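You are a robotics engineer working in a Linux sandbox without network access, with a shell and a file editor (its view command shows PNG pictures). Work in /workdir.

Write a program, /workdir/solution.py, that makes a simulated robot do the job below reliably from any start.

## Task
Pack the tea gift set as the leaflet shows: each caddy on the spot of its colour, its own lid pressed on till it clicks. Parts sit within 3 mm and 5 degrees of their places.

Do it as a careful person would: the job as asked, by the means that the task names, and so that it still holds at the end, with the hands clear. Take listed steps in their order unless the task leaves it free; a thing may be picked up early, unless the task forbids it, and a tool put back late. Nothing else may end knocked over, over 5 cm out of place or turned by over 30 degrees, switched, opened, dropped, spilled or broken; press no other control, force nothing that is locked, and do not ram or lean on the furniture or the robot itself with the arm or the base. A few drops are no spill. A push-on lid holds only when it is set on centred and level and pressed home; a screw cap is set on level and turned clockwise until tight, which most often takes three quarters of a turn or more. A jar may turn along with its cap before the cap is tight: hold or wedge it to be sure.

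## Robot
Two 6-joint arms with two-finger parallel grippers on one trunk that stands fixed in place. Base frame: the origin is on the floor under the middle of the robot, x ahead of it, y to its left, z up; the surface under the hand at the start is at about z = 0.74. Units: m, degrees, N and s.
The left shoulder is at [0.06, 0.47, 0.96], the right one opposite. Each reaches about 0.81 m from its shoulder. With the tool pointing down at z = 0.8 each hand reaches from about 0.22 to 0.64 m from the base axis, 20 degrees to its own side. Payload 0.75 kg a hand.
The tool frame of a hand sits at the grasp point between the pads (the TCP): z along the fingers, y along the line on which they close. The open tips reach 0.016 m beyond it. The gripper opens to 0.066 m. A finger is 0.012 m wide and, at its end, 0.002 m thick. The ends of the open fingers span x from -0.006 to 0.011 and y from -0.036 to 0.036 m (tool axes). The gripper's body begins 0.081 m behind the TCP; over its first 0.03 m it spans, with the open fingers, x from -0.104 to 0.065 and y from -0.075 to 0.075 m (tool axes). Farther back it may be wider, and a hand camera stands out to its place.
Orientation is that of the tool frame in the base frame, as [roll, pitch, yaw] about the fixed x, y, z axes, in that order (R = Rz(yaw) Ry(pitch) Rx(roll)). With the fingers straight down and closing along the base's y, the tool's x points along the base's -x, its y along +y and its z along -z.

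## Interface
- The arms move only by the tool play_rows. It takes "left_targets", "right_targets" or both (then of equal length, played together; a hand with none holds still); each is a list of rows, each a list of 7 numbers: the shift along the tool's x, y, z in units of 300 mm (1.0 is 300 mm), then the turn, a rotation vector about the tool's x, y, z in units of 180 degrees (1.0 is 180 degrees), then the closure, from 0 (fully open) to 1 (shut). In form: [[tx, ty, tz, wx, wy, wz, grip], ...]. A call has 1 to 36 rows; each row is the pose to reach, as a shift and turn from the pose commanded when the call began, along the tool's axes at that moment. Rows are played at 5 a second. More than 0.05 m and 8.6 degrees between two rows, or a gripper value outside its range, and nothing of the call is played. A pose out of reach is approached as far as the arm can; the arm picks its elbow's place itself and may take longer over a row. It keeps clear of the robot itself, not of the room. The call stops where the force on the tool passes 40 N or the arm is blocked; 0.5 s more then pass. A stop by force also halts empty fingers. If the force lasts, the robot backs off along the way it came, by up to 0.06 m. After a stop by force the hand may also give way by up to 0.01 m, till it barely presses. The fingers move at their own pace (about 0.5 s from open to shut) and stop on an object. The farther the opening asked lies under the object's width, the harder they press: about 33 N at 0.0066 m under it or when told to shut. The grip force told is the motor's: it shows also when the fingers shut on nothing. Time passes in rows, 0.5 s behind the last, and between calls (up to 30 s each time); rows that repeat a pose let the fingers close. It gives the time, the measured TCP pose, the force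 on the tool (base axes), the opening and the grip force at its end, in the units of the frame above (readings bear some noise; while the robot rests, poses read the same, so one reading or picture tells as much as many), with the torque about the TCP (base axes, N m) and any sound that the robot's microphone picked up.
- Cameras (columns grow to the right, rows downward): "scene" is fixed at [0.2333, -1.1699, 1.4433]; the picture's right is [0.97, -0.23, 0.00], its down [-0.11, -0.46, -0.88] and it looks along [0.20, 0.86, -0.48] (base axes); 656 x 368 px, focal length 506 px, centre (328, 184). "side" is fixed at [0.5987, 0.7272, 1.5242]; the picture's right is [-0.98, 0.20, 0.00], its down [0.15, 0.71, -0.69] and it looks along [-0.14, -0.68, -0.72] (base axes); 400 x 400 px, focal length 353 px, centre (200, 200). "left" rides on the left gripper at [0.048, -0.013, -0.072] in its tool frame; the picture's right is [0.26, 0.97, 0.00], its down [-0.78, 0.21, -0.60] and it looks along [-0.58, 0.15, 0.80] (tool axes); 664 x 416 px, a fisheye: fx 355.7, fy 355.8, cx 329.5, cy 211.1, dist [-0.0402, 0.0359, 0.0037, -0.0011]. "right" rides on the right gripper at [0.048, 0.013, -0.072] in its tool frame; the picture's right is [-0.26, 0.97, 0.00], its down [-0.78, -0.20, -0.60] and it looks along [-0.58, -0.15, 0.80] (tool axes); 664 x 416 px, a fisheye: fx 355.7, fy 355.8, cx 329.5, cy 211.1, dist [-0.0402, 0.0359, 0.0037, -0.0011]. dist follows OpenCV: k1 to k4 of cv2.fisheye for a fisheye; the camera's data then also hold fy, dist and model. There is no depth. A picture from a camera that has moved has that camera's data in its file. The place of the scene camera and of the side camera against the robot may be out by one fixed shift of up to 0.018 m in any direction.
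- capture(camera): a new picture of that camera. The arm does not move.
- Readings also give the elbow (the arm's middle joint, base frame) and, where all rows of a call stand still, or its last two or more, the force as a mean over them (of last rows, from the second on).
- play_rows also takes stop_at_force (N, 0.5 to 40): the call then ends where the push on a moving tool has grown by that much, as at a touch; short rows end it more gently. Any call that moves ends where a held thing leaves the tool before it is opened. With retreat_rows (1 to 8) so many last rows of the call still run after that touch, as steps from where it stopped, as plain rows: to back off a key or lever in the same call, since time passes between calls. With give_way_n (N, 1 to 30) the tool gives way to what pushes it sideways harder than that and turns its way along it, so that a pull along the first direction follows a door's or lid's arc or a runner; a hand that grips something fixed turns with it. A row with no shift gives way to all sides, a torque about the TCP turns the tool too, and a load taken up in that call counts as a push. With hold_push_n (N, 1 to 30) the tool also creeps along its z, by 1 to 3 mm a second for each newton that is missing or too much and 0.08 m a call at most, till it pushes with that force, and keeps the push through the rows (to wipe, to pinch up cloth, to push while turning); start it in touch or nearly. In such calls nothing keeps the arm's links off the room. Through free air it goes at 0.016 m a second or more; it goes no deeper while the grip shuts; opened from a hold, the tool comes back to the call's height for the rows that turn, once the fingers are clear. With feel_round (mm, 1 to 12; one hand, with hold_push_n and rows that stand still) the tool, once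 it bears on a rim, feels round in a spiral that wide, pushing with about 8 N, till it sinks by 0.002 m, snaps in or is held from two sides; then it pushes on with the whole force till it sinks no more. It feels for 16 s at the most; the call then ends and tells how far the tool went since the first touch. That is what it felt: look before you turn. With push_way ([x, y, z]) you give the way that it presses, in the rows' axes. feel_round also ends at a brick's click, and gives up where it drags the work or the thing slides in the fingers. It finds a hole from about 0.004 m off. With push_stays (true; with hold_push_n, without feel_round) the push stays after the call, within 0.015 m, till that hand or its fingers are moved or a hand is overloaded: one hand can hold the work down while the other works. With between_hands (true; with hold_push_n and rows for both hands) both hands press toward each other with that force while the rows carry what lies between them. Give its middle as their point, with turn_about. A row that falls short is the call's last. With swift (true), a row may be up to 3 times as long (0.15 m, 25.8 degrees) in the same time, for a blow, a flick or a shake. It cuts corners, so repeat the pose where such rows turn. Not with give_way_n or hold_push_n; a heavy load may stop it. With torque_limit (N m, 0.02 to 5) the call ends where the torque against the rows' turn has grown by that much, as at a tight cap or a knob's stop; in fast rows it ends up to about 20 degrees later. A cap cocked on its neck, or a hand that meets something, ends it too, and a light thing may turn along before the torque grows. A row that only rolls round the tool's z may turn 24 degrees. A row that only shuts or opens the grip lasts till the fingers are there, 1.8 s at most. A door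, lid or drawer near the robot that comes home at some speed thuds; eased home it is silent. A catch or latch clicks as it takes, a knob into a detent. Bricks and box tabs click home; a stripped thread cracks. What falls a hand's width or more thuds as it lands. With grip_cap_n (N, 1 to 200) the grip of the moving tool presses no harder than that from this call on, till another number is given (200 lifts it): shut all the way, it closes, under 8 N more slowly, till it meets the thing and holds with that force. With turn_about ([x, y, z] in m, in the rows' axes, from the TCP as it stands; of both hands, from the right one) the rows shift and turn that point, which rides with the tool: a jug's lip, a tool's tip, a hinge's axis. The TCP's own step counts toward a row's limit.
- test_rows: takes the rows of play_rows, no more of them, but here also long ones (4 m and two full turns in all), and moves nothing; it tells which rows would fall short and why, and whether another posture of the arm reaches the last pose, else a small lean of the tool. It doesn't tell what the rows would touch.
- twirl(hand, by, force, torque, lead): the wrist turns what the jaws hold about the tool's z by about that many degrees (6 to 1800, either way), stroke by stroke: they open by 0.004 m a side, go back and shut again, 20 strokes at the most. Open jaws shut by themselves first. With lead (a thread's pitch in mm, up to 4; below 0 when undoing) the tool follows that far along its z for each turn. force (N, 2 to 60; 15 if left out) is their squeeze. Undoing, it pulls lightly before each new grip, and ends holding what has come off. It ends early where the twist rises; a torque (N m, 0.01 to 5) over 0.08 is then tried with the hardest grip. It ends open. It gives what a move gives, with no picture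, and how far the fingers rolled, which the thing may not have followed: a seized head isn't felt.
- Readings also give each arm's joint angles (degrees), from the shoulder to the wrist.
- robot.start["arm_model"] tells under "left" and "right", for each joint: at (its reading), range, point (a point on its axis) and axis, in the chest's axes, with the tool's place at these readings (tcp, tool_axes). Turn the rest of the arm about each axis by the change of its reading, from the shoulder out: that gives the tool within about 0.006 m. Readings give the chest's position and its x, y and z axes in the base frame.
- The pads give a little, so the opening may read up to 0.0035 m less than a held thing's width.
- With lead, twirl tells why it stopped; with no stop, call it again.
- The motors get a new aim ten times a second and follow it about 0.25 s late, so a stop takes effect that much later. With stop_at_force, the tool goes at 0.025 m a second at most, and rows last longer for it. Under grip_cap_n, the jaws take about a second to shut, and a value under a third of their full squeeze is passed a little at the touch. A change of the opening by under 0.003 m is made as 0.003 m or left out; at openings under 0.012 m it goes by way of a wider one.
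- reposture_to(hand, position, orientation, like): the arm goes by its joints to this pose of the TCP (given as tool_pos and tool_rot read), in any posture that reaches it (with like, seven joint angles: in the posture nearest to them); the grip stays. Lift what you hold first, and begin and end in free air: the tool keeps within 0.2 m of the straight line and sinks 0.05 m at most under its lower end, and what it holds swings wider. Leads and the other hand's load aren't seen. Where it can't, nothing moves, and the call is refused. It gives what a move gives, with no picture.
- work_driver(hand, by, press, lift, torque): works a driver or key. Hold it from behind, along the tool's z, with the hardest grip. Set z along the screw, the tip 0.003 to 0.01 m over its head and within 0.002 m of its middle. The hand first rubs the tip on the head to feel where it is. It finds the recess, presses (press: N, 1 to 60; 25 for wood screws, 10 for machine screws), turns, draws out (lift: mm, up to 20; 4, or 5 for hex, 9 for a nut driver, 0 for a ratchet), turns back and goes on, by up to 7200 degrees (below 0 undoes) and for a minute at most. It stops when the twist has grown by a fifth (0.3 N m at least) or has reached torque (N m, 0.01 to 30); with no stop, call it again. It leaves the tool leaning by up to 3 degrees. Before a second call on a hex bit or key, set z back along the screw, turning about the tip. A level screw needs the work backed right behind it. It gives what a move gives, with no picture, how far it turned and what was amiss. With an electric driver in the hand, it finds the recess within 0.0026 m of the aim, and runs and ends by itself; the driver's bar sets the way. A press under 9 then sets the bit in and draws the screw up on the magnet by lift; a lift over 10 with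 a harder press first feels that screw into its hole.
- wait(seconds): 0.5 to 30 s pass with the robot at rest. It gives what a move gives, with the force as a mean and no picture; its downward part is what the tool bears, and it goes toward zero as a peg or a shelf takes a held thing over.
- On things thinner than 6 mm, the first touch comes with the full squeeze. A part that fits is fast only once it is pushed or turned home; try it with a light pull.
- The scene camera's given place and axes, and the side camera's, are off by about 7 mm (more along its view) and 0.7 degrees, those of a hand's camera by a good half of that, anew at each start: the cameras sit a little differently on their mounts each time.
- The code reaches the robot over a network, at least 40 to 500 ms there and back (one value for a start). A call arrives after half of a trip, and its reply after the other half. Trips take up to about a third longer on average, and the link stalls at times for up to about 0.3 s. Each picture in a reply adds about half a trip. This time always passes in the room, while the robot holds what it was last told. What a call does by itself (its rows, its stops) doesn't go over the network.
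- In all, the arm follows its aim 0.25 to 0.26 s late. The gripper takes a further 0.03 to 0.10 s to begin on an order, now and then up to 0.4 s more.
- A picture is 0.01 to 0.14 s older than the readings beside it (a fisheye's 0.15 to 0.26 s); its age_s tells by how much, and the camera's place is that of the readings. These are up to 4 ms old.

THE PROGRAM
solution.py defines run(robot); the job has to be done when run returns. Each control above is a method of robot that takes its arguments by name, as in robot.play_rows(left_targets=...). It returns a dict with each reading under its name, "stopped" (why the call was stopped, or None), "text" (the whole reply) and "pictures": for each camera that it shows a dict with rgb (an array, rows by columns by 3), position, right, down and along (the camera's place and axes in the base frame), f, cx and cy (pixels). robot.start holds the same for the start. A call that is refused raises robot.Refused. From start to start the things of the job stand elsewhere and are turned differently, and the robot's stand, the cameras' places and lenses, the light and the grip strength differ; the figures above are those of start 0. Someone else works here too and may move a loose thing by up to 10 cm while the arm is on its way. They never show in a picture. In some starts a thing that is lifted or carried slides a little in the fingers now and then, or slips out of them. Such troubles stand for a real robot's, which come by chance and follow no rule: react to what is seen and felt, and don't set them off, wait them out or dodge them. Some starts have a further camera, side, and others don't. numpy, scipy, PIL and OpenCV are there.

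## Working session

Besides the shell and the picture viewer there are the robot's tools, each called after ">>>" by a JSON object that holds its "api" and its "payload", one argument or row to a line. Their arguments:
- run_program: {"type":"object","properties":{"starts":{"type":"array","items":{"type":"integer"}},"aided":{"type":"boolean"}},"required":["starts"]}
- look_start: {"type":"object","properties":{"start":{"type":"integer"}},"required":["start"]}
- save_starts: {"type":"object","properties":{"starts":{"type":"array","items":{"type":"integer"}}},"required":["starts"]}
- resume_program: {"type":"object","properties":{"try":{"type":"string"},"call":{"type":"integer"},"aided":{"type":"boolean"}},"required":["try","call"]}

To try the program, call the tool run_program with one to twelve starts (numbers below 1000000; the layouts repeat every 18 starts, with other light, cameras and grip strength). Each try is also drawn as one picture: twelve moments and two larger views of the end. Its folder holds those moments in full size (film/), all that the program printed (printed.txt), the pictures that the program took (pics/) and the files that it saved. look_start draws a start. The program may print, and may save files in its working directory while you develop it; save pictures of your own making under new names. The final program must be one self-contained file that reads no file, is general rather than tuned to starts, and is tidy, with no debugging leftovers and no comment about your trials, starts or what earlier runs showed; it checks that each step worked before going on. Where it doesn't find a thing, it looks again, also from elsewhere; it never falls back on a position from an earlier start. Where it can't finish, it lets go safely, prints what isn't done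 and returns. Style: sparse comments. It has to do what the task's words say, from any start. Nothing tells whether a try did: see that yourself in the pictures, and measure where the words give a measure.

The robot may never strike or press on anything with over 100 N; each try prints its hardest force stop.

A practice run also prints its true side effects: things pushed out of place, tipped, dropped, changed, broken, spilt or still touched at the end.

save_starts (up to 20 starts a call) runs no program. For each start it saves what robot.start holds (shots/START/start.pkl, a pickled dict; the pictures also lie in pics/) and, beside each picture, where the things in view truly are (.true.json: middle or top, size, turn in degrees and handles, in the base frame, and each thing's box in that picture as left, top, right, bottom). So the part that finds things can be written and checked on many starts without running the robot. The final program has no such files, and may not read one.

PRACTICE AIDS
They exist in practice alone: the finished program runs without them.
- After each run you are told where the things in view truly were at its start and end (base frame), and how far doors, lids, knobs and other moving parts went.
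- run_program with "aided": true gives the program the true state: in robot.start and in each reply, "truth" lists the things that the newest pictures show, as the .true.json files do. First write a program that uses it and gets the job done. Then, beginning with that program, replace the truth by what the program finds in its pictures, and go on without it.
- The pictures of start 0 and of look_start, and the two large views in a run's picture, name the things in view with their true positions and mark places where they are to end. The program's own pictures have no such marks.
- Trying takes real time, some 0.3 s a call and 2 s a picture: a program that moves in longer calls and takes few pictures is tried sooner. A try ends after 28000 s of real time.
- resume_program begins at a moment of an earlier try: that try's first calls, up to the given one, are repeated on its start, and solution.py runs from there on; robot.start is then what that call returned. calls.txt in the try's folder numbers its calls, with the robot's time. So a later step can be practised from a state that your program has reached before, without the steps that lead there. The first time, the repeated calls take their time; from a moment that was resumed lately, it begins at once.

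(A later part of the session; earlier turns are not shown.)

```bash
cd /workdir; cat src/g_search.py src/h_plan.py
```

```text
# ---------------------------------------------------------------- finding things

ROOM = np.array([(0.26, -0.68), (0.84, 0.62)])


def lattice(low, high, step):
    return np.stack(np.meshgrid(*(np.arange(a, b, step) for a, b in zip(low, high))), -1).reshape(-1, 2)


def overhang(mat, places):
    """How far places lie outside the mat, and the outward direction."""
    local = (places - mat.T[:2, 3]) @ mat.T[:2, :2]
    outside = (local - np.clip(local, MAT.shape.low[:2], MAT.shape.high[:2])) @ mat.T[:2, :2].T
    return np.linalg.norm(outside, axis=-1), unit(outside)


def level_poses(places, yaws, z=MAT_Z):
    poses = np.repeat([pose(R=rot_z(yaw)) for yaw in yaws], len(places), 0)
    poses[:, :2, 3], poses[:, 2, 3] = np.tile(places, (len(yaws), 1)), z
    return poses


def over_tray(tray, places):
    return np.all(np.abs((places - tray.T[:2, 3]) @ tray.T[:2, :2]) < [0.068, 0.134], -1)


def ground(world, places):
    """The height of the table, the mat or the tray's floor."""
    return np.where(overhang(world.mat, places)[0] > 0, TABLE_Z, MAT_Z + FLOOR * MM * over_tray(world.tray, places))


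def standing_poses(kind, world, places):
    """Round things on their foot: level, or leaning over the mat's edge."""
    out, direction = overhang(world.mat, places)
    foot = kind.shape.cones[0, 4]
    leaning = (out > 0) & (out < foot)
    tilt = leaning * np.arcsin((MAT_Z - TABLE_Z) / (foot + out))
    poses = level_poses(places, [0], np.where(leaning, MAT_Z - out * np.tan(tilt), ground(world, places)))
    poses[:, :3, :3] = Rotation.from_rotvec(np.cross(UP, np.pad(direction, ((0, 0), (0, 1)))) * tilt[:, None]).as_matrix()
    return poses


def lying_poses(kind, world, places):
    lying = pose(R=rot_y(87 if kind is CUP else 90))
    yaws = range(0, 360, 20)
    return level_poses(places, yaws, np.tile(ground(world, places), len(yaws)) + 23.7 * MM) @ lying @ pose(-kind.shape.middle)


def tilt_of(T):
    return angle(T[:3, 2], UP)


def rest_spread(world, kind, T, across):
    """How uncertain a resting pose is; only by the mat's edge or on its side can a thing be out of level."""
    edge = overhang(world.mat, T[:2, 3] + 0.006 * DIRECTIONS[44:56, :2])[0] if kind.round else np.zeros(1)
    if tilt_of(T) > 45:
        return spread(across, across, 3, 8, 8, 8)
    if edge.max() > 0 and edge.min() < 0.025:
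        return spread(across, across, 2.5, 7, 7, 1)
    return spread(across, across, 0.15, 0.1, 0.1, 1 if kind.round else across)


def candidates(world, kind, low, high):
    """Sets of poses in which the kind may rest within a rectangle, the likelier set first."""
    if kind is TRAY or kind is COVER:
        yield level_poses(lattice(low, high, 0.014), range(0, 360 if kind is TRAY else 180, 8))
    elif not kind.round:
        places = lattice(low, high, 0.005)
        yield level_poses(places[overhang(world.mat, places)[0] == 0], range(0, 180, 10))
    else:
        yield standing_poses(kind, world, lattice(low, high, 0.005))
        if kind.family != "lid":
            yield lying_poses(kind, world, lattice(low, high, 0.009))


def sharpen(views, kind, T):
    """The best-fitting level pose in the close neighbourhood of T."""
    for step in (3 * MM, 1.2 * MM):
        near = level_poses(lattice((-2 * step,) * 2, (2.1 * step,) * 2, step) * [2, 1], np.arange(-3, 4) * step * 500, 0)
        T = T @ near[agreement(views, kind.shape, T @ near).argmax()]
    return T


def taken(points, others):
    """Which points lie within other things."""
    inside = np.zeros(len(points), bool)
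    for other in others:
        if other.kind not in (TABLE, MAT, TRAY):
            inside |= other.shape.distance(apply(inv(other.world), points)) < 6 * MM
    return inside


def settle_in(world, kind, views, T):
    """Fits the kind to the views from near T; gives the share of its edges that they show, and the pose."""
    thing = Thing(kind, T if kind.round else sharpen(views, kind, T))
    showing = [view for view in views if view.shows(thing) and norm(view.eye - thing.centre) < 0.5]
    reach = min(22, 3 + 1.8 / min([norm(view.eye - thing.centre) for view in showing], default=1))
    scene = [thing, *(other for other in world.standing() if other.kind is not TRAY or kind is not TRAY)]
    edges, _ = fit(showing, scene, {thing: reach}, [thing], rest_spread(world, kind, thing.T, 4))
    if kind.round and tilt_of(thing.T) < 45 and overhang(world.mat, thing.T[:2, 3])[0] > 0:
        thing.T = standing_poses(kind, world, thing.T[None, :2, 3])[0]
        edges, _ = fit(showing, scene, {thing: 5}, [thing], spread(2, 2, 1, 3, 3, 1))
    return sum(edge.matched(1.8) for edge in edges) / (sum(edge.expected for edge in edges) + 15), thing.T


def likeliest(kind, views, T):
    """The kind's colour variant that the views bear out best at T."""
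    variants = next((kinds.values() for kinds in (CADDIES, CLOSED, LIDS) if kind in kinds.values()), [kind])
    return max(variants, key=lambda variant: agreement(views, variant.shape, T[None])[0])


def sightings(world, kind, views, count=1, low=ROOM[0], high=ROOM[1]):
    """Up to count poses at which both colours and edges show a thing of the kind, the best first."""
    found = []
    for poses in candidates(world, kind, low, high):
        if len(poses) > 5000:
            poses = poses[~taken(poses[:, :3, :3] @ kind.shape.middle + poses[:, :3, 3], world.standing())]
            poses = poses[np.argsort(-agreement(views, kind.shape, poses, 6))[:4000]]
        middles = poses[:, :3, :3] @ kind.shape.middle + poses[:, :3, 3]
        scores = np.where(taken(middles, world.standing()), -1, agreement(views, kind.shape, poses))
        for _ in range(2 * count + 2):
            if not np.any(scores > 0.005) or sum(share > 0.8 for _, share, _ in found) >= count:
                break
            best = scores.argmax()
            scores[np.linalg.norm(middles - middles[best], axis=1) < 0.03] = -1
            share, T = settle_in(world, kind, views, poses[best])
            if likeliest(kind, views, T) is kind:
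                found.append((share + agreement(views, kind.shape, T[None])[0], share, T))
        if sum(share > 0.72 for _, share, _ in found) >= count:
            break
    best = []
    for _, share, T in sorted(found, key=lambda f: -f[0]):
        apart = all(norm(apply(T, kind.shape.middle) - apply(other, kind.shape.middle)) > 0.03 for other in best)
        if apart and share > (0.3 if kind in HOLDERS else 0.45):
            best.append(T)
    return best[:count]


# ---------------------------------------------------------------- grips and ways

TIP = np.array([(-1.2, 0, 16.75), (8.8, 0, 16.75)]) * MM
PALM_SKIN = PALM.skin(0.018)
FINGER_SKINS = {sign: shape.skin(0.006) for sign, shape in FINGERS.items()}


class Grip:
    """The hand's pose in a thing's frame, the thing's width there, and how much the grip is disliked."""

    def __init__(self, R, point, width, cost, by_tips=True):
        self.T, self.width, self.cost = pose(np.multiply(point, MM) - R @ PAD, R), width * MM, cost
        if by_tips:
            self.T[2, 3] += point[2] * MM - apply(self.T, TIP)[:, 2].min()


def grips_for(kind, lying=False):
    def dislike(lean):
        return (lean / 50) ** 2 + 0.3 * (lean < 0)

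    leans = (0, 10, 20, 28, 35, 41, 47, 53, -15, -30, -45)
    if kind is COVER:
        return [Grip(rot_x(across) @ tool(0, along), (0, 0, 98.5), 12, dislike(along) + (across / 35) ** 2, False)
                for along in (0, 15, 28, 40, 50, -20, -35) for across in (0, 15, -15, 28, -28, 38, -38)]
    if not kind.round:
        offsets = (33, -33, -50, -84, -100, -110, 100) if kind is LONG else (26, -26, -38, -48)
        return [Grip(tool(0, lean), (x, 0, z), 3, dislike(lean) + abs(x) / 100 + (z - 19) / 4)
                for lean in leans for x in offsets for z in (19, 23)[:1 + (lean > 40)]]
    width = 2000 * kind.shape.high[0] - (kind is CUP)
    grips = [Grip(tool(0, lean), (0, 0, 3 if kind.family == "lid" else 34), width, dislike(lean)) for lean in leans]
    if lying:
        grips += [Grip(tool(0, lean), (0, 0, 25), width, 1, False) for lean in (70, 90, 110, 130, -70, -90, -110, -130)]
    return grips


def hand_skin(opening):
    """Points on the hand, and the room that each should keep."""
    points = np.vstack([PALM_SKIN, *(skin + [0, sign * opening / 2, 0] for sign, skin in FINGER_SKINS.items())])
    return points, 1 * MM + 0.045 * (TIP[0, 2] - points[:, 2])


class Obstacles:
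    def __init__(self, bodies):
        self.bodies = [(inv(body.world), body.shape) for body in bodies]

    def slack(self, T, points, margins):
        """The least room beyond their margins that points carried at T keep, up to 2 cm."""
        points, least = apply(T, points), 0.02
        low, high = points.min(0), points.max(0)
        for back, shape in self.bodies:
            centre, extent = apply(back, (low + high) / 2), np.abs(back[:3, :3]) @ (high - low) / 2 + 0.03
            if np.all(centre + extent > shape.low) and np.all(centre - extent < shape.high):
                local = apply(back, points)
                near = np.all((local > shape.low - 0.03) & (local < shape.high + 0.03), 1)
                if near.any():
                    least = min(least, (shape.distance(local[near]) - margins[near]).min())
        return least


def awkwardness(q):
    """Grows near the wrist's singularity, the ends of the joints' ranges and the end of the reach."""
    over = np.maximum([(26 - q[4] / DEG) / 14, (abs(q[5]) / DEG - 125) / 40, (abs(q[3]) / DEG - 100) / 40,
                       (42 - q[2] / DEG) / 14, (q[2] / DEG - 135) / 20], 0)
    return np.square(over).sum() + 0.25 * (q[3] / (90 * DEG)) ** 2 + 0.05 * abs(q[5])


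def backed(T, distance):
    return T @ pose([0, 0, -distance])


def reachable(arm, T):
    """T, drawn toward the shoulder as far as the reach asks."""
    wrist = backed(T, LINKS[5, 2])[:3, 3] - arm.base[:3, 3]
    return shifted(T, -unit(wrist * [1, 1, 0]) * 1.1 * max(0.0, norm(wrist) - SPAN + 0.005))


def opening_for(width):
    return min(OPEN, width + 0.016)


def stance(arm, kind, T, hold, width, rise, obstacles, yaws=None):
    """The cost and pose of the best way to have the hand at hold on the kind at T, with room to come and go."""
    options = []
    for yaw in yaws or range(0, 360, 15 if kind.round else 180):
        hand = T @ pose(R=rot_z(yaw)) @ hold
        if hand[2, 2] < -0.3 and norm(backed(hand, LINKS[5, 2])[:3, 3] - arm.base[:3, 3]) < SPAN:
            joints = [arm.joints(hand, 0.003), arm.joints(shifted(hand, rise * UP), 0.001),
                      arm.joints(reachable(arm, backed(hand, 0.06)))]
            if all(q is not None for q in joints):
                options.append((sum(map(awkwardness, joints)) / 3, hand))
    best, skin = (np.inf, None), hand_skin(opening_for(width))
    for cost, hand in sorted(options, key=lambda option: option[0]):
        if cost >= best[0]:
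            break
        room = obstacles.slack(hand, *skin)
        for later in (backed(hand, 0.02), backed(hand, 0.045), shifted(hand, 0.025 * UP)):
            room = room if room < 0 else min(room, obstacles.slack(later, *skin))
        ground = 1.5 * MM if kind.family == "lid" else 4 * MM
        cost += np.square(max(0.0, 1 - room / ground))
        if room >= 0 and cost < best[0]:
            best = cost, hand
    return best


def smooth(u):
    u = np.clip(u, 0, 1)
    return u * u * (3 - 2 * u)


def paced(path, step):
    """The joint path cut into rows that start and end gently."""
    path = np.array(path)
    places = np.array([chain(q)[2][:3, 3] for q in path])
    effort = np.maximum(np.linalg.norm(np.diff(places, axis=0), axis=1) / step,
                        (np.abs(np.diff(path, axis=0)) / [1, 1, 1, 1.3, 1.3, 1.5]).max(1) / (150 * step * DEG))
    total = np.concatenate([[0], np.cumsum(effort + 1e-6)])
    marks = eased(math.ceil(total[-1]) + 1) * total[-1]
    return list(np.column_stack([np.interp(marks, total, column) for column in path.T]))


def arcs(arm, end):
    """Joint paths to end, the flattest first; a held thing only turns about the vertical where it can."""
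    first, last = arm.true(arm.q), arm.true(end)
    change = last[:3, :3] @ first[:3, :3].T
    tipping = swing(change.T @ UP, UP)
    twist = heading((change @ tipping.T)[:, 0])
    u = np.linspace(0, 1, 41)[1:]
    for lift in (0, 4, 9, 15, 23, 33, 45):
        progress = smooth((u - 0.15) / 0.7) if lift else u
        path = arm.q + np.outer(progress, end - arm.q)
        path[:, 1] -= lift * DEG * smooth(u / 0.3) * smooth((1 - u) / 0.3)
        if not arm.held:
            yield list(path)
            continue
        for turn in (twist, twist - math.copysign(360, twist)):
            level = []
            for q, share in zip(path, progress):
                R = rot_z(share * turn) @ rot(share * rotvec(tipping)) @ first[:3, :3]
                level.append(arm.joints(backed(pose(backed(arm.true(q), LINKS[5, 2])[:3, 3], R), -LINKS[5, 2]), -0.004))
            if all(q is not None for q in level) and np.abs(np.diff(level, axis=0)).max() < 35 * DEG:
                yield level


def way_to(arm, T, obstacles):
    """Joint rows that take the hand and its load to T through free air, or None."""
    end = arm.joints(T)
    if end is None:
        return None
    points, margins = hand_skin(arm.width)
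    if arm.held:
        load = apply(arm.held.T, arm.held.shape.skin(0.015))
        points, margins = np.vstack([points, load]), np.concatenate([margins, np.full(len(load), 2 * MM)])
    ends = [(H[:3, 3], obstacles.slack(H, points, margins) - 3 * MM, apply(H, points)[:, 2].min() - 3 * MM)
            for H in (arm.true(arm.q), T)]
    for path in arcs(arm, end):
        for q in path[::2] + path[1::2]:
            H = arm.true(q)
            need = min(0.014, *(room + 0.15 * norm(H[:2, 3] - at[:2]) for at, room, _ in ends))
            floor = min(MAT_Z + 0.075, *(low + max(0.0, norm(H[:2, 3] - at[:2]) - 0.025) for at, _, low in ends))
            if apply(H, points)[:, 2].min() < floor or obstacles.slack(H, points, margins) < need:
                break
        else:
            return paced([arm.q, *path], 0.025 if arm.held else 0.035)
    return None


def viewpoint(arm, target, distance, turn=0, lean=0, roll=0, floor=0.14):
    """A pose from which the hand's camera sees the target, with the hand at least floor above the mat."""
    for extra in range(0, 60, 5):
        R = tool(heading(target - arm.shoulder) + turn, lean + extra, roll)
        T = pose(target - distance * R @ rot_y(-24) @ UP - R @ arm.mount[:3, 3], R)
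        T[2, 3] += max(0.0, MAT_Z + floor - apply(T, hand_skin(OPEN)[0])[:, 2].min())
        if arm.joints(T, 0.004) is not None:
            return T
    return None


class Hop:
    """One pick and place: which arm takes a thing how, and where it goes."""

    def __init__(self, cost, arm, grip, hand, target, final):
        self.cost, self.arm, self.grip, self.hand, self.target, self.final = cost, arm, grip, hand, target, final


def rise_for(kind, packed):
    """How far a thing goes straight up from, or down to, its place."""
    if kind is COVER:
        return 0.072 if packed else 0.03
    return 0.042 if packed and kind.family != "lid" else 0.03


def free_places(world, thing):
    """Level places on the mat with room around them for a round thing."""
    places = apply(world.mat.T, np.pad(lattice((-0.15, -0.42), (0.151, 0.421), 0.025), ((0, 0), (0, 1))))
    room = np.full(len(places), 0.06)
    for other in world.standing(thing):
        if other.kind not in (TABLE, MAT):
            for height in (0.006, 0.03):
                room = np.minimum(room, other.shape.distance(apply(inv(other.world), places + height * UP)))
    return places[room > 0.036], room[room > 0.036]


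def route(world, thing, goal, whim):
    """The first hop of the best way to the goal: straight there, or to a place where a better grip can be had."""
    kind, lying = thing.kind, tilt_of(thing.T) > 45
    obstacles, grips = Obstacles(world.standing(thing)), grips_for(kind, lying)
    keys = [(arm, grip) for arm in world.arms for grip in grips]
    dislike = {key: key[1].cost + whim() for key in keys}

    def rated(T, among, packed=False):
        rating = {key: stance(key[0], kind, T, key[1].T, key[1].width, rise_for(kind, packed), obstacles) for key in among}
        return dict(sorted(((key, value) for key, value in rating.items() if value[1] is not None),
                           key=lambda item: item[1][0] + dislike[item[0]]))

    there = rated(goal, keys, True)
    here = rated(thing.T, keys if kind.round else there, over_tray(world.tray, thing.centre[:2]))
    best = min((Hop(here[key][0] + there[key][0] + dislike[key], *key, here[key][1], goal, True)
                for key in here if key in there and not lying), key=lambda hop: hop.cost, default=None)
    if not kind.round or not here or not there or (best and best.cost < 2.5):
        return best
    places, room = free_places(world, thing)
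    strain = sum(np.maximum(np.linalg.norm(places - key[0].shoulder, axis=1) - 0.58, 0) ** 2
                 for key in (next(iter(here)), next(iter(there))))
    righting = [key for key in here if abs(tilt_of(key[1].T) - 180) < 60]
    tried = []
    for place in places[np.argsort(20 * strain - 10 * room + 0.3 * np.linalg.norm(places - thing.centre, axis=1))]:
        if len(tried) == 14 or (best and len(tried) >= 5):
            break
        if any(norm(place - other) < 0.04 for other in tried):
            continue
        tried.append(place)
        if righting:
            targets, firsts, seconds = [pose(place)], righting[:6], list(there)[:3]
        else:
            targets = lying_poses(kind, world, place[None, :2])[::3]
            firsts, seconds = list(here)[:3], [key for key in keys if 115 < tilt_of(key[1].T) < 140]
        for target in targets:
            put, taken_up = rated(target, firsts), rated(target, seconds)
            if put and taken_up:
                onward = min(value[0] + dislike[key] + there.get(key, [0])[0] for key, value in taken_up.items())
                for key, (cost, _) in put.items():
                    cost += here[key][0] + 0.5 * dislike[key] + onward + 1.5
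                    if best is None or cost < best.cost:
                        best = Hop(cost, *key, here[key][1], target, False)
    return best
```

```bash
cd /workdir; cat src/i_skills.py src/j_job.py
```

```text
# ---------------------------------------------------------------- looking round

class Trouble(Exception):
    """A step that didn't work out and may be tried again."""


def must(condition, otherwise):
    if not condition:
        raise Trouble(otherwise)


WANTED = {COVER: 1, LONG: 1, SHORT: 3, **dict.fromkeys([*CADDIES.values(), *LIDS.values()], 1), CUP: 4}


def coverage(view, points, bodies=(), steep=0.8):
    """How well the view shows points past the fingers and other bodies, from 0 to 1."""
    distance, rays = np.linalg.norm(points - view.eye, axis=1), unit(points - view.eye)
    clear = view.inside(view.project(points), 25) & (view.cast(rays, bodies)[0] > distance)
    return clear * np.minimum(0.33 / distance, 1) ** 2 * np.clip(-rays[:, 2] / steep, 0, 1) ** 2


class Scout(World):
    """Moves the hands through free air and finds the things with their cameras."""

    def __init__(self, robot):
        super().__init__(robot)
        self.unseen = [Thing(UNSEEN, pose())]
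        self.parked, self.wanted = set(), dict(WANTED)
        self.random = np.random.default_rng(1)
        self.first_views = {arm: self.view(arm, robot.start["pictures"][arm.side]) for arm in self.arms}

    def obstacles(self, arm):
        other = self.other(arm)
        return Obstacles(self.standing() + self.unseen + other.body() + [other.held] * bool(other.held))

    def travel(self, arm, T):
        self.park(self.other(arm))
        self.go(arm, T)

    def go(self, arm, T):
        if not arm.synced:
            arm.sync()
        path = way_to(arm, T, self.obstacles(arm))
        must(path, f"the {arm.side} hand has no free way")
        self.parked.discard(arm)
        must(arm.follow(path, hold=3), f"the {arm.side} arm was stopped on its way")

    def park(self, arm):
        if arm not in self.parked:
            self.go(arm, pose(arm.shoulder + [0.25, 0, 0.05], tool(0, 0)))
            self.parked.add(arm)

    def reach(self, arm, T):
        """Goes to a viewpoint, if there is a way."""
        if T is None or not way_to(arm, T, Obstacles(self.standing() + self.unseen)):
            return False
        arm.grip = arm.grip if arm.held else 0.0
        self.travel(arm, T)
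        return True

    def assist(self, arm):
        """Brings the other hand's camera to where it sees this one's load from the side; tells whether it could."""
        helper, thing = self.other(arm), arm.held
        obstacles, body, skin = self.obstacles(helper), arm.body(), hand_skin(OPEN)[0]
        points = apply(thing.world, thing.shape.skin(0.03))

        def worth(T):
            view = self.first_views[helper].moved(T)
            facing = abs(unit(thing.centre - view.eye) @ thing.world[:3, 1])
            nearness = 0.27 / norm(thing.centre - view.eye)
            return coverage(view, points, body, 0.3).mean() * (0.3 + facing) * nearness - 0.1 * awkwardness(helper.joints(T))

        hands = [viewpoint(helper, thing.centre, *self.random.uniform((0.22, -60, 0, -20), (0.36, 60, 45, 20)), 0.1)
                 for _ in range(80)]
        hands = [T for T in hands if T is not None and obstacles.slack(T, skin, np.full(len(skin), 0.025)) > 0
                 and helper.sign * (T[1, 3] - arm.hand.T[1, 3]) > 0.1]
        for T in sorted(hands, key=worth, reverse=True)[:5]:
            if worth(T) > 0.1 and way_to(helper, T, obstacles):
                self.go(helper, T)
                return True
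        return False

    def visit(self, arm, place, *how):
        return self.reach(arm, viewpoint(arm, np.array([*place[:2], MAT_Z]), *how))

    def find_tray(self, arm):
        for place in ((0.55, -0.03), (0.55, -0.2), (0.55, 0.15), (0.42, -0.03)):
            if not self.visit(arm, place, 0.36, 10 * arm.sign):
                continue
            view = self.view(arm)
            view.weigh()
            found = sightings(self, TRAY, [view], 1, (0.35, -0.4), (0.8, 0.35))
            if not found:
                continue
            if self.tray is None:
                self.tray = self.add(TRAY, found[0], spread(40, 40, 0.01, 0.001, 0.001, 5))
                self.mat = self.add(MAT, found[0] @ pose([-0.055, 0, 0]), spread(4, 4, 0.01, 0.001, 0.001, 0.5), self.tray)
                self.surroundings += [Thing(kind, pose(), self.mat) for kind in (TABLE, LEAFLET)]
            self.anchor(view, self.tray, found[0][:3, 3])
            self.learn(view)
            if self.tray.matched > 0.6 * self.tray.expected:
                return view
        raise Trouble("the tray is not to be seen")

    def calibrate(self, arm):
        """Learns the arm's errors from views of the tray in very different postures."""
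        self.fit_camera(self.first_views[arm])
        views = [self.find_tray(arm)]
        for aside, distance, turn, lean, roll in ((0, 0.27, -35, -5, 0), (0, 0.24, 35, 10, 0),
                                                  (0.03, 0.2, 0, 30, 20), (0.05, 0.17, -10, 0, -20)):
            if self.visit(arm, self.tray.centre + [0, arm.sign * aside, 0], distance, arm.sign * turn, lean, roll):
                views.append(self.look(arm))
        return views

    def sweep(self, arm, places, views=(), distance=0.31):
        """Takes further views till each place has been seen well about twice."""
        points = np.column_stack([places, np.full(len(places), MAT_Z + 0.02)])
        seen = sum((coverage(view, points) for view in views), np.zeros(len(points)))
        hands = [viewpoint(arm, target, distance, *self.random.uniform((-45, -25, -25), (45, 15, 25)))
                 for target in self.random.choice(points, 150)]
        hands = [T for T in hands if T is not None and awkwardness(arm.joints(T)) < 2]
        gains = np.array([coverage(self.first_views[arm].moved(T), points) for T in hands]).reshape(-1, len(points))
        chosen, taken_now = [], []
        while len(gains) and len(chosen) < 9:
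            worth = (np.sqrt(np.minimum(seen + gains, 1.8)) - np.sqrt(np.minimum(seen, 1.8))).sum(1)
            best = worth.argmax()
            if worth[best] < min(4, 0.05 * len(points)):
                break
            chosen.append(hands[best])
            seen += gains[best]
            gains[[norm(T[:3, 3] - hands[best][:3, 3]) < 0.07 for T in hands]] = 0
        while chosen:
            T = chosen.pop(np.argmin([np.abs(arm.joints(T, -0.01) - arm.q).max() for T in chosen]))
            if self.reach(arm, T):
                taken_now.append(self.look(arm))
        return taken_now

    def area(self, arm):
        """The arm's half of the mat and of the table round it."""
        ys = sorted([-0.02 * arm.sign, 0.54 * arm.sign])
        return apply(self.mat.T, np.pad(lattice((-0.2, ys[0]), (0.27, ys[1]), 0.03), ((0, 0), (0, 1))))[:, :2]

    def spot_colours(self, views):
        """The colours of the tray's spots, from its left end on."""
        spots = apply(self.tray.T, [[ROW * MM, (1.5 - k) * PITCH * MM, FLOOR * MM] for k in range(4)])
        off = np.zeros((4, 4))
        for view in views:
            pixels = view.project(spots)
            seen = view.inside(pixels) & (view.cast(view.rays(pixels), [self.tray])[1] == MATERIAL["spot"])
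            misfits = misfit(tones(view.sample(pixels))[:, None], [MATERIAL[colour] for colour in COLOURS])
            off += seen[:, None] * np.minimum(misfits, 30)
        return [COLOURS[k] for k in min(itertools.permutations(range(4)), key=lambda order: off[range(4), order].sum())]

    def missing(self):
        counts = {kind: count - sum(thing.kind is kind and not thing.lost for thing in self.things)
                  for kind, count in self.wanted.items()}
        return {kind: count for kind, count in counts.items() if count > 0}

    def discover(self, views, *within):
        """Searches the views for all that is missing."""
        for view in views:
            view.frame.parent.T = view.arm.true(view.q)
            view.weigh()
            view.mask([thing for thing in self.things if not thing.lost and thing.kind is not MAT and view.shows(thing)])
        for kind, count in self.missing().items():
            for T in sightings(self, kind, views, count, *within):
                lost = [thing for thing in self.things if thing.kind is kind and thing.lost]
                thing = min(lost, key=lambda other: norm(other.T[:3, 3] - T[:3, 3]), default=None)
                if thing is None:
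                    thing = self.add(kind, T, rest_spread(self, kind, T, 4))
                    if kind in HOLDERS:
                        thing.holder = self.add(HOLDERS[kind], T, rest_spread(self, kind, T, 4))
                thing.T, thing.lost, thing.packed = T, False, False
                self.reset(thing, rest_spread(self, kind, T, 4))
                for view in views:
                    view.mask([thing])

    def survey(self):
        views = []
        for arm in self.arms:
            views += self.calibrate(arm)
            views += self.sweep(arm, self.area(arm), views)
        self.discover(views)
        for view in views:
            self.learn(view)
        self.colours = self.spot_colours(views)
        self.search()
        self.unseen = []

    def search(self):
        """Looks for whatever is missing: first round where it last was, then everywhere."""
        for thing in self.things:
            if thing.lost:
                last = thing.centre[:2]
                arm = min(self.arms, key=lambda arm: norm(arm.shoulder[:2] - last))
                near = lattice(last - 0.12, last + 0.121, 0.03)
                self.discover(self.sweep(arm, near[np.linalg.norm(near - last, axis=1) < 0.125], (), 0.26),
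                              last - 0.17, last + 0.17)
        for arm in 2 * self.arms:
            if self.missing():
                self.discover(self.sweep(arm, self.area(arm)))


# ---------------------------------------------------------------- the job

class Place(Frame):
    """Where a thing of a kind belongs, and the thing that was packed there."""

    def __init__(self, kind, parent, x, y, z, yaw=0):
        super().__init__(pose(np.multiply([x, y, z], MM), rot_z(yaw)), parent)
        self.kind, self.thing, self.failures = kind, None, 0

    @property
    def filled(self):
        return self.thing is not None and self.thing.packed


class Packer(Handler):
    def __init__(self, robot):
        super().__init__(robot)
        self.steps = []

    def read_tray(self):
        """Lays out the leaflet's steps, each a list of places."""
        rows = [(1.5 - k) * PITCH for k in range(4)]
        caddies = [Place(CADDIES[colour], self.tray, ROW, y, FLOOR) for colour, y in zip(self.colours, rows)]
        self.steps = [[Place(LONG, self.tray, 0, 0, FLOOR, 90)],
                      [Place(SHORT, self.tray, 0, y, FLOOR) for y in (-PITCH, 0, PITCH)],
                      caddies,
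                      [Place(LIDS[place.kind.colour], place, 0, 0, 47.5) for place in caddies],
                      [Place(CUP, self.tray, -ROW, y, FLOOR) for y in rows[::-1]],
                      [Place(COVER, self.tray, 0, 0, FLOOR, 90)]]

    def unfilled(self):
        return [place for step in self.steps for place in step if not place.filled]

    def sits(self, thing, place):
        across, up, turn = misplacement(thing, place)
        if thing.share < 0.3 or abs(up) > 2.5 * MM or turn > 4:
            return False
        self.level(thing, place.world[2, 3])
        return misplacement(thing, place)[0] < 2.1 * MM

    def close(self, caddy, lid):
        """From now on the caddy and its lid are one thing."""
        self.things.remove(lid)
        self.wanted.update({lid.kind: 0, caddy.kind: 0, CLOSED[lid.kind.colour]: 1})
        caddy.kind = CLOSED[lid.kind.colour]
        caddy.shape = caddy.kind.shape

    def fetch(self, place):
        """Takes a thing one hop toward the place; gives the thing and whether that was the last hop."""
        kind = place.kind
        if any(thing.lost for thing in self.things) or kind in self.missing():
            self.search()
        loose = [thing for thing in self.things if thing.kind is kind and not (thing.packed or thing.lost)]
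        must(loose, f"the {kind.name} is not to be seen")
        target = Frame(pose(place.T[:3, 3]), place.parent.thing) if kind.family == "lid" else place
        for thing in sorted(loose, key=lambda thing: norm(thing.T[:3, 3] - target.world[:3, 3])):
            hop = route(self, thing, target.world, lambda: self.random.uniform(0, 0.2 * place.failures))
            if hop:
                self.pick(thing, hop)
                self.deliver(hop.arm, target if hop.final else Frame(hop.target), hop.final)
                return thing, hop.final
        raise Trouble(f"there is no way to pack the {kind.name}")

    def pack(self, place):
        for _ in range(4):
            thing, arrived = self.fetch(place)
            if arrived:
                break
        must(arrived, f"the {place.kind.name} doesn't get to its place")
        if place.kind.family == "lid":
            self.close(place.parent.thing, thing)
            place.parent.kind = place.parent.thing.kind
        else:
            must(self.sits(thing, place), f"the {place.kind.name} doesn't sit in its place")
        place.thing, thing.packed = thing, True

    def work(self):
        self.survey()
        self.read_tray()
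        while self.unfilled():
            step = next(step for step in self.steps if not all(place.filled for place in step))
            place = min((place for place in step if not place.filled), key=lambda place: place.failures)
            try:
                self.tidy()
                self.pack(place)
            except Trouble:
                place.failures += 1
                if place.failures > 7:
                    raise

    def finish(self):
        try:
            self.tidy()
            for arm in self.arms:
                self.park(arm)
        except Trouble as trouble:
            print("The hands may not be clear:", trouble)


def run(robot):
    packer = Packer(robot)
    try:
        packer.work()
    except Trouble as trouble:
        print(f"Stopped, as {trouble}. Not packed:", ", ".join(p.kind.name for p in packer.unfilled()) or "anything")
    packer.finish()
```

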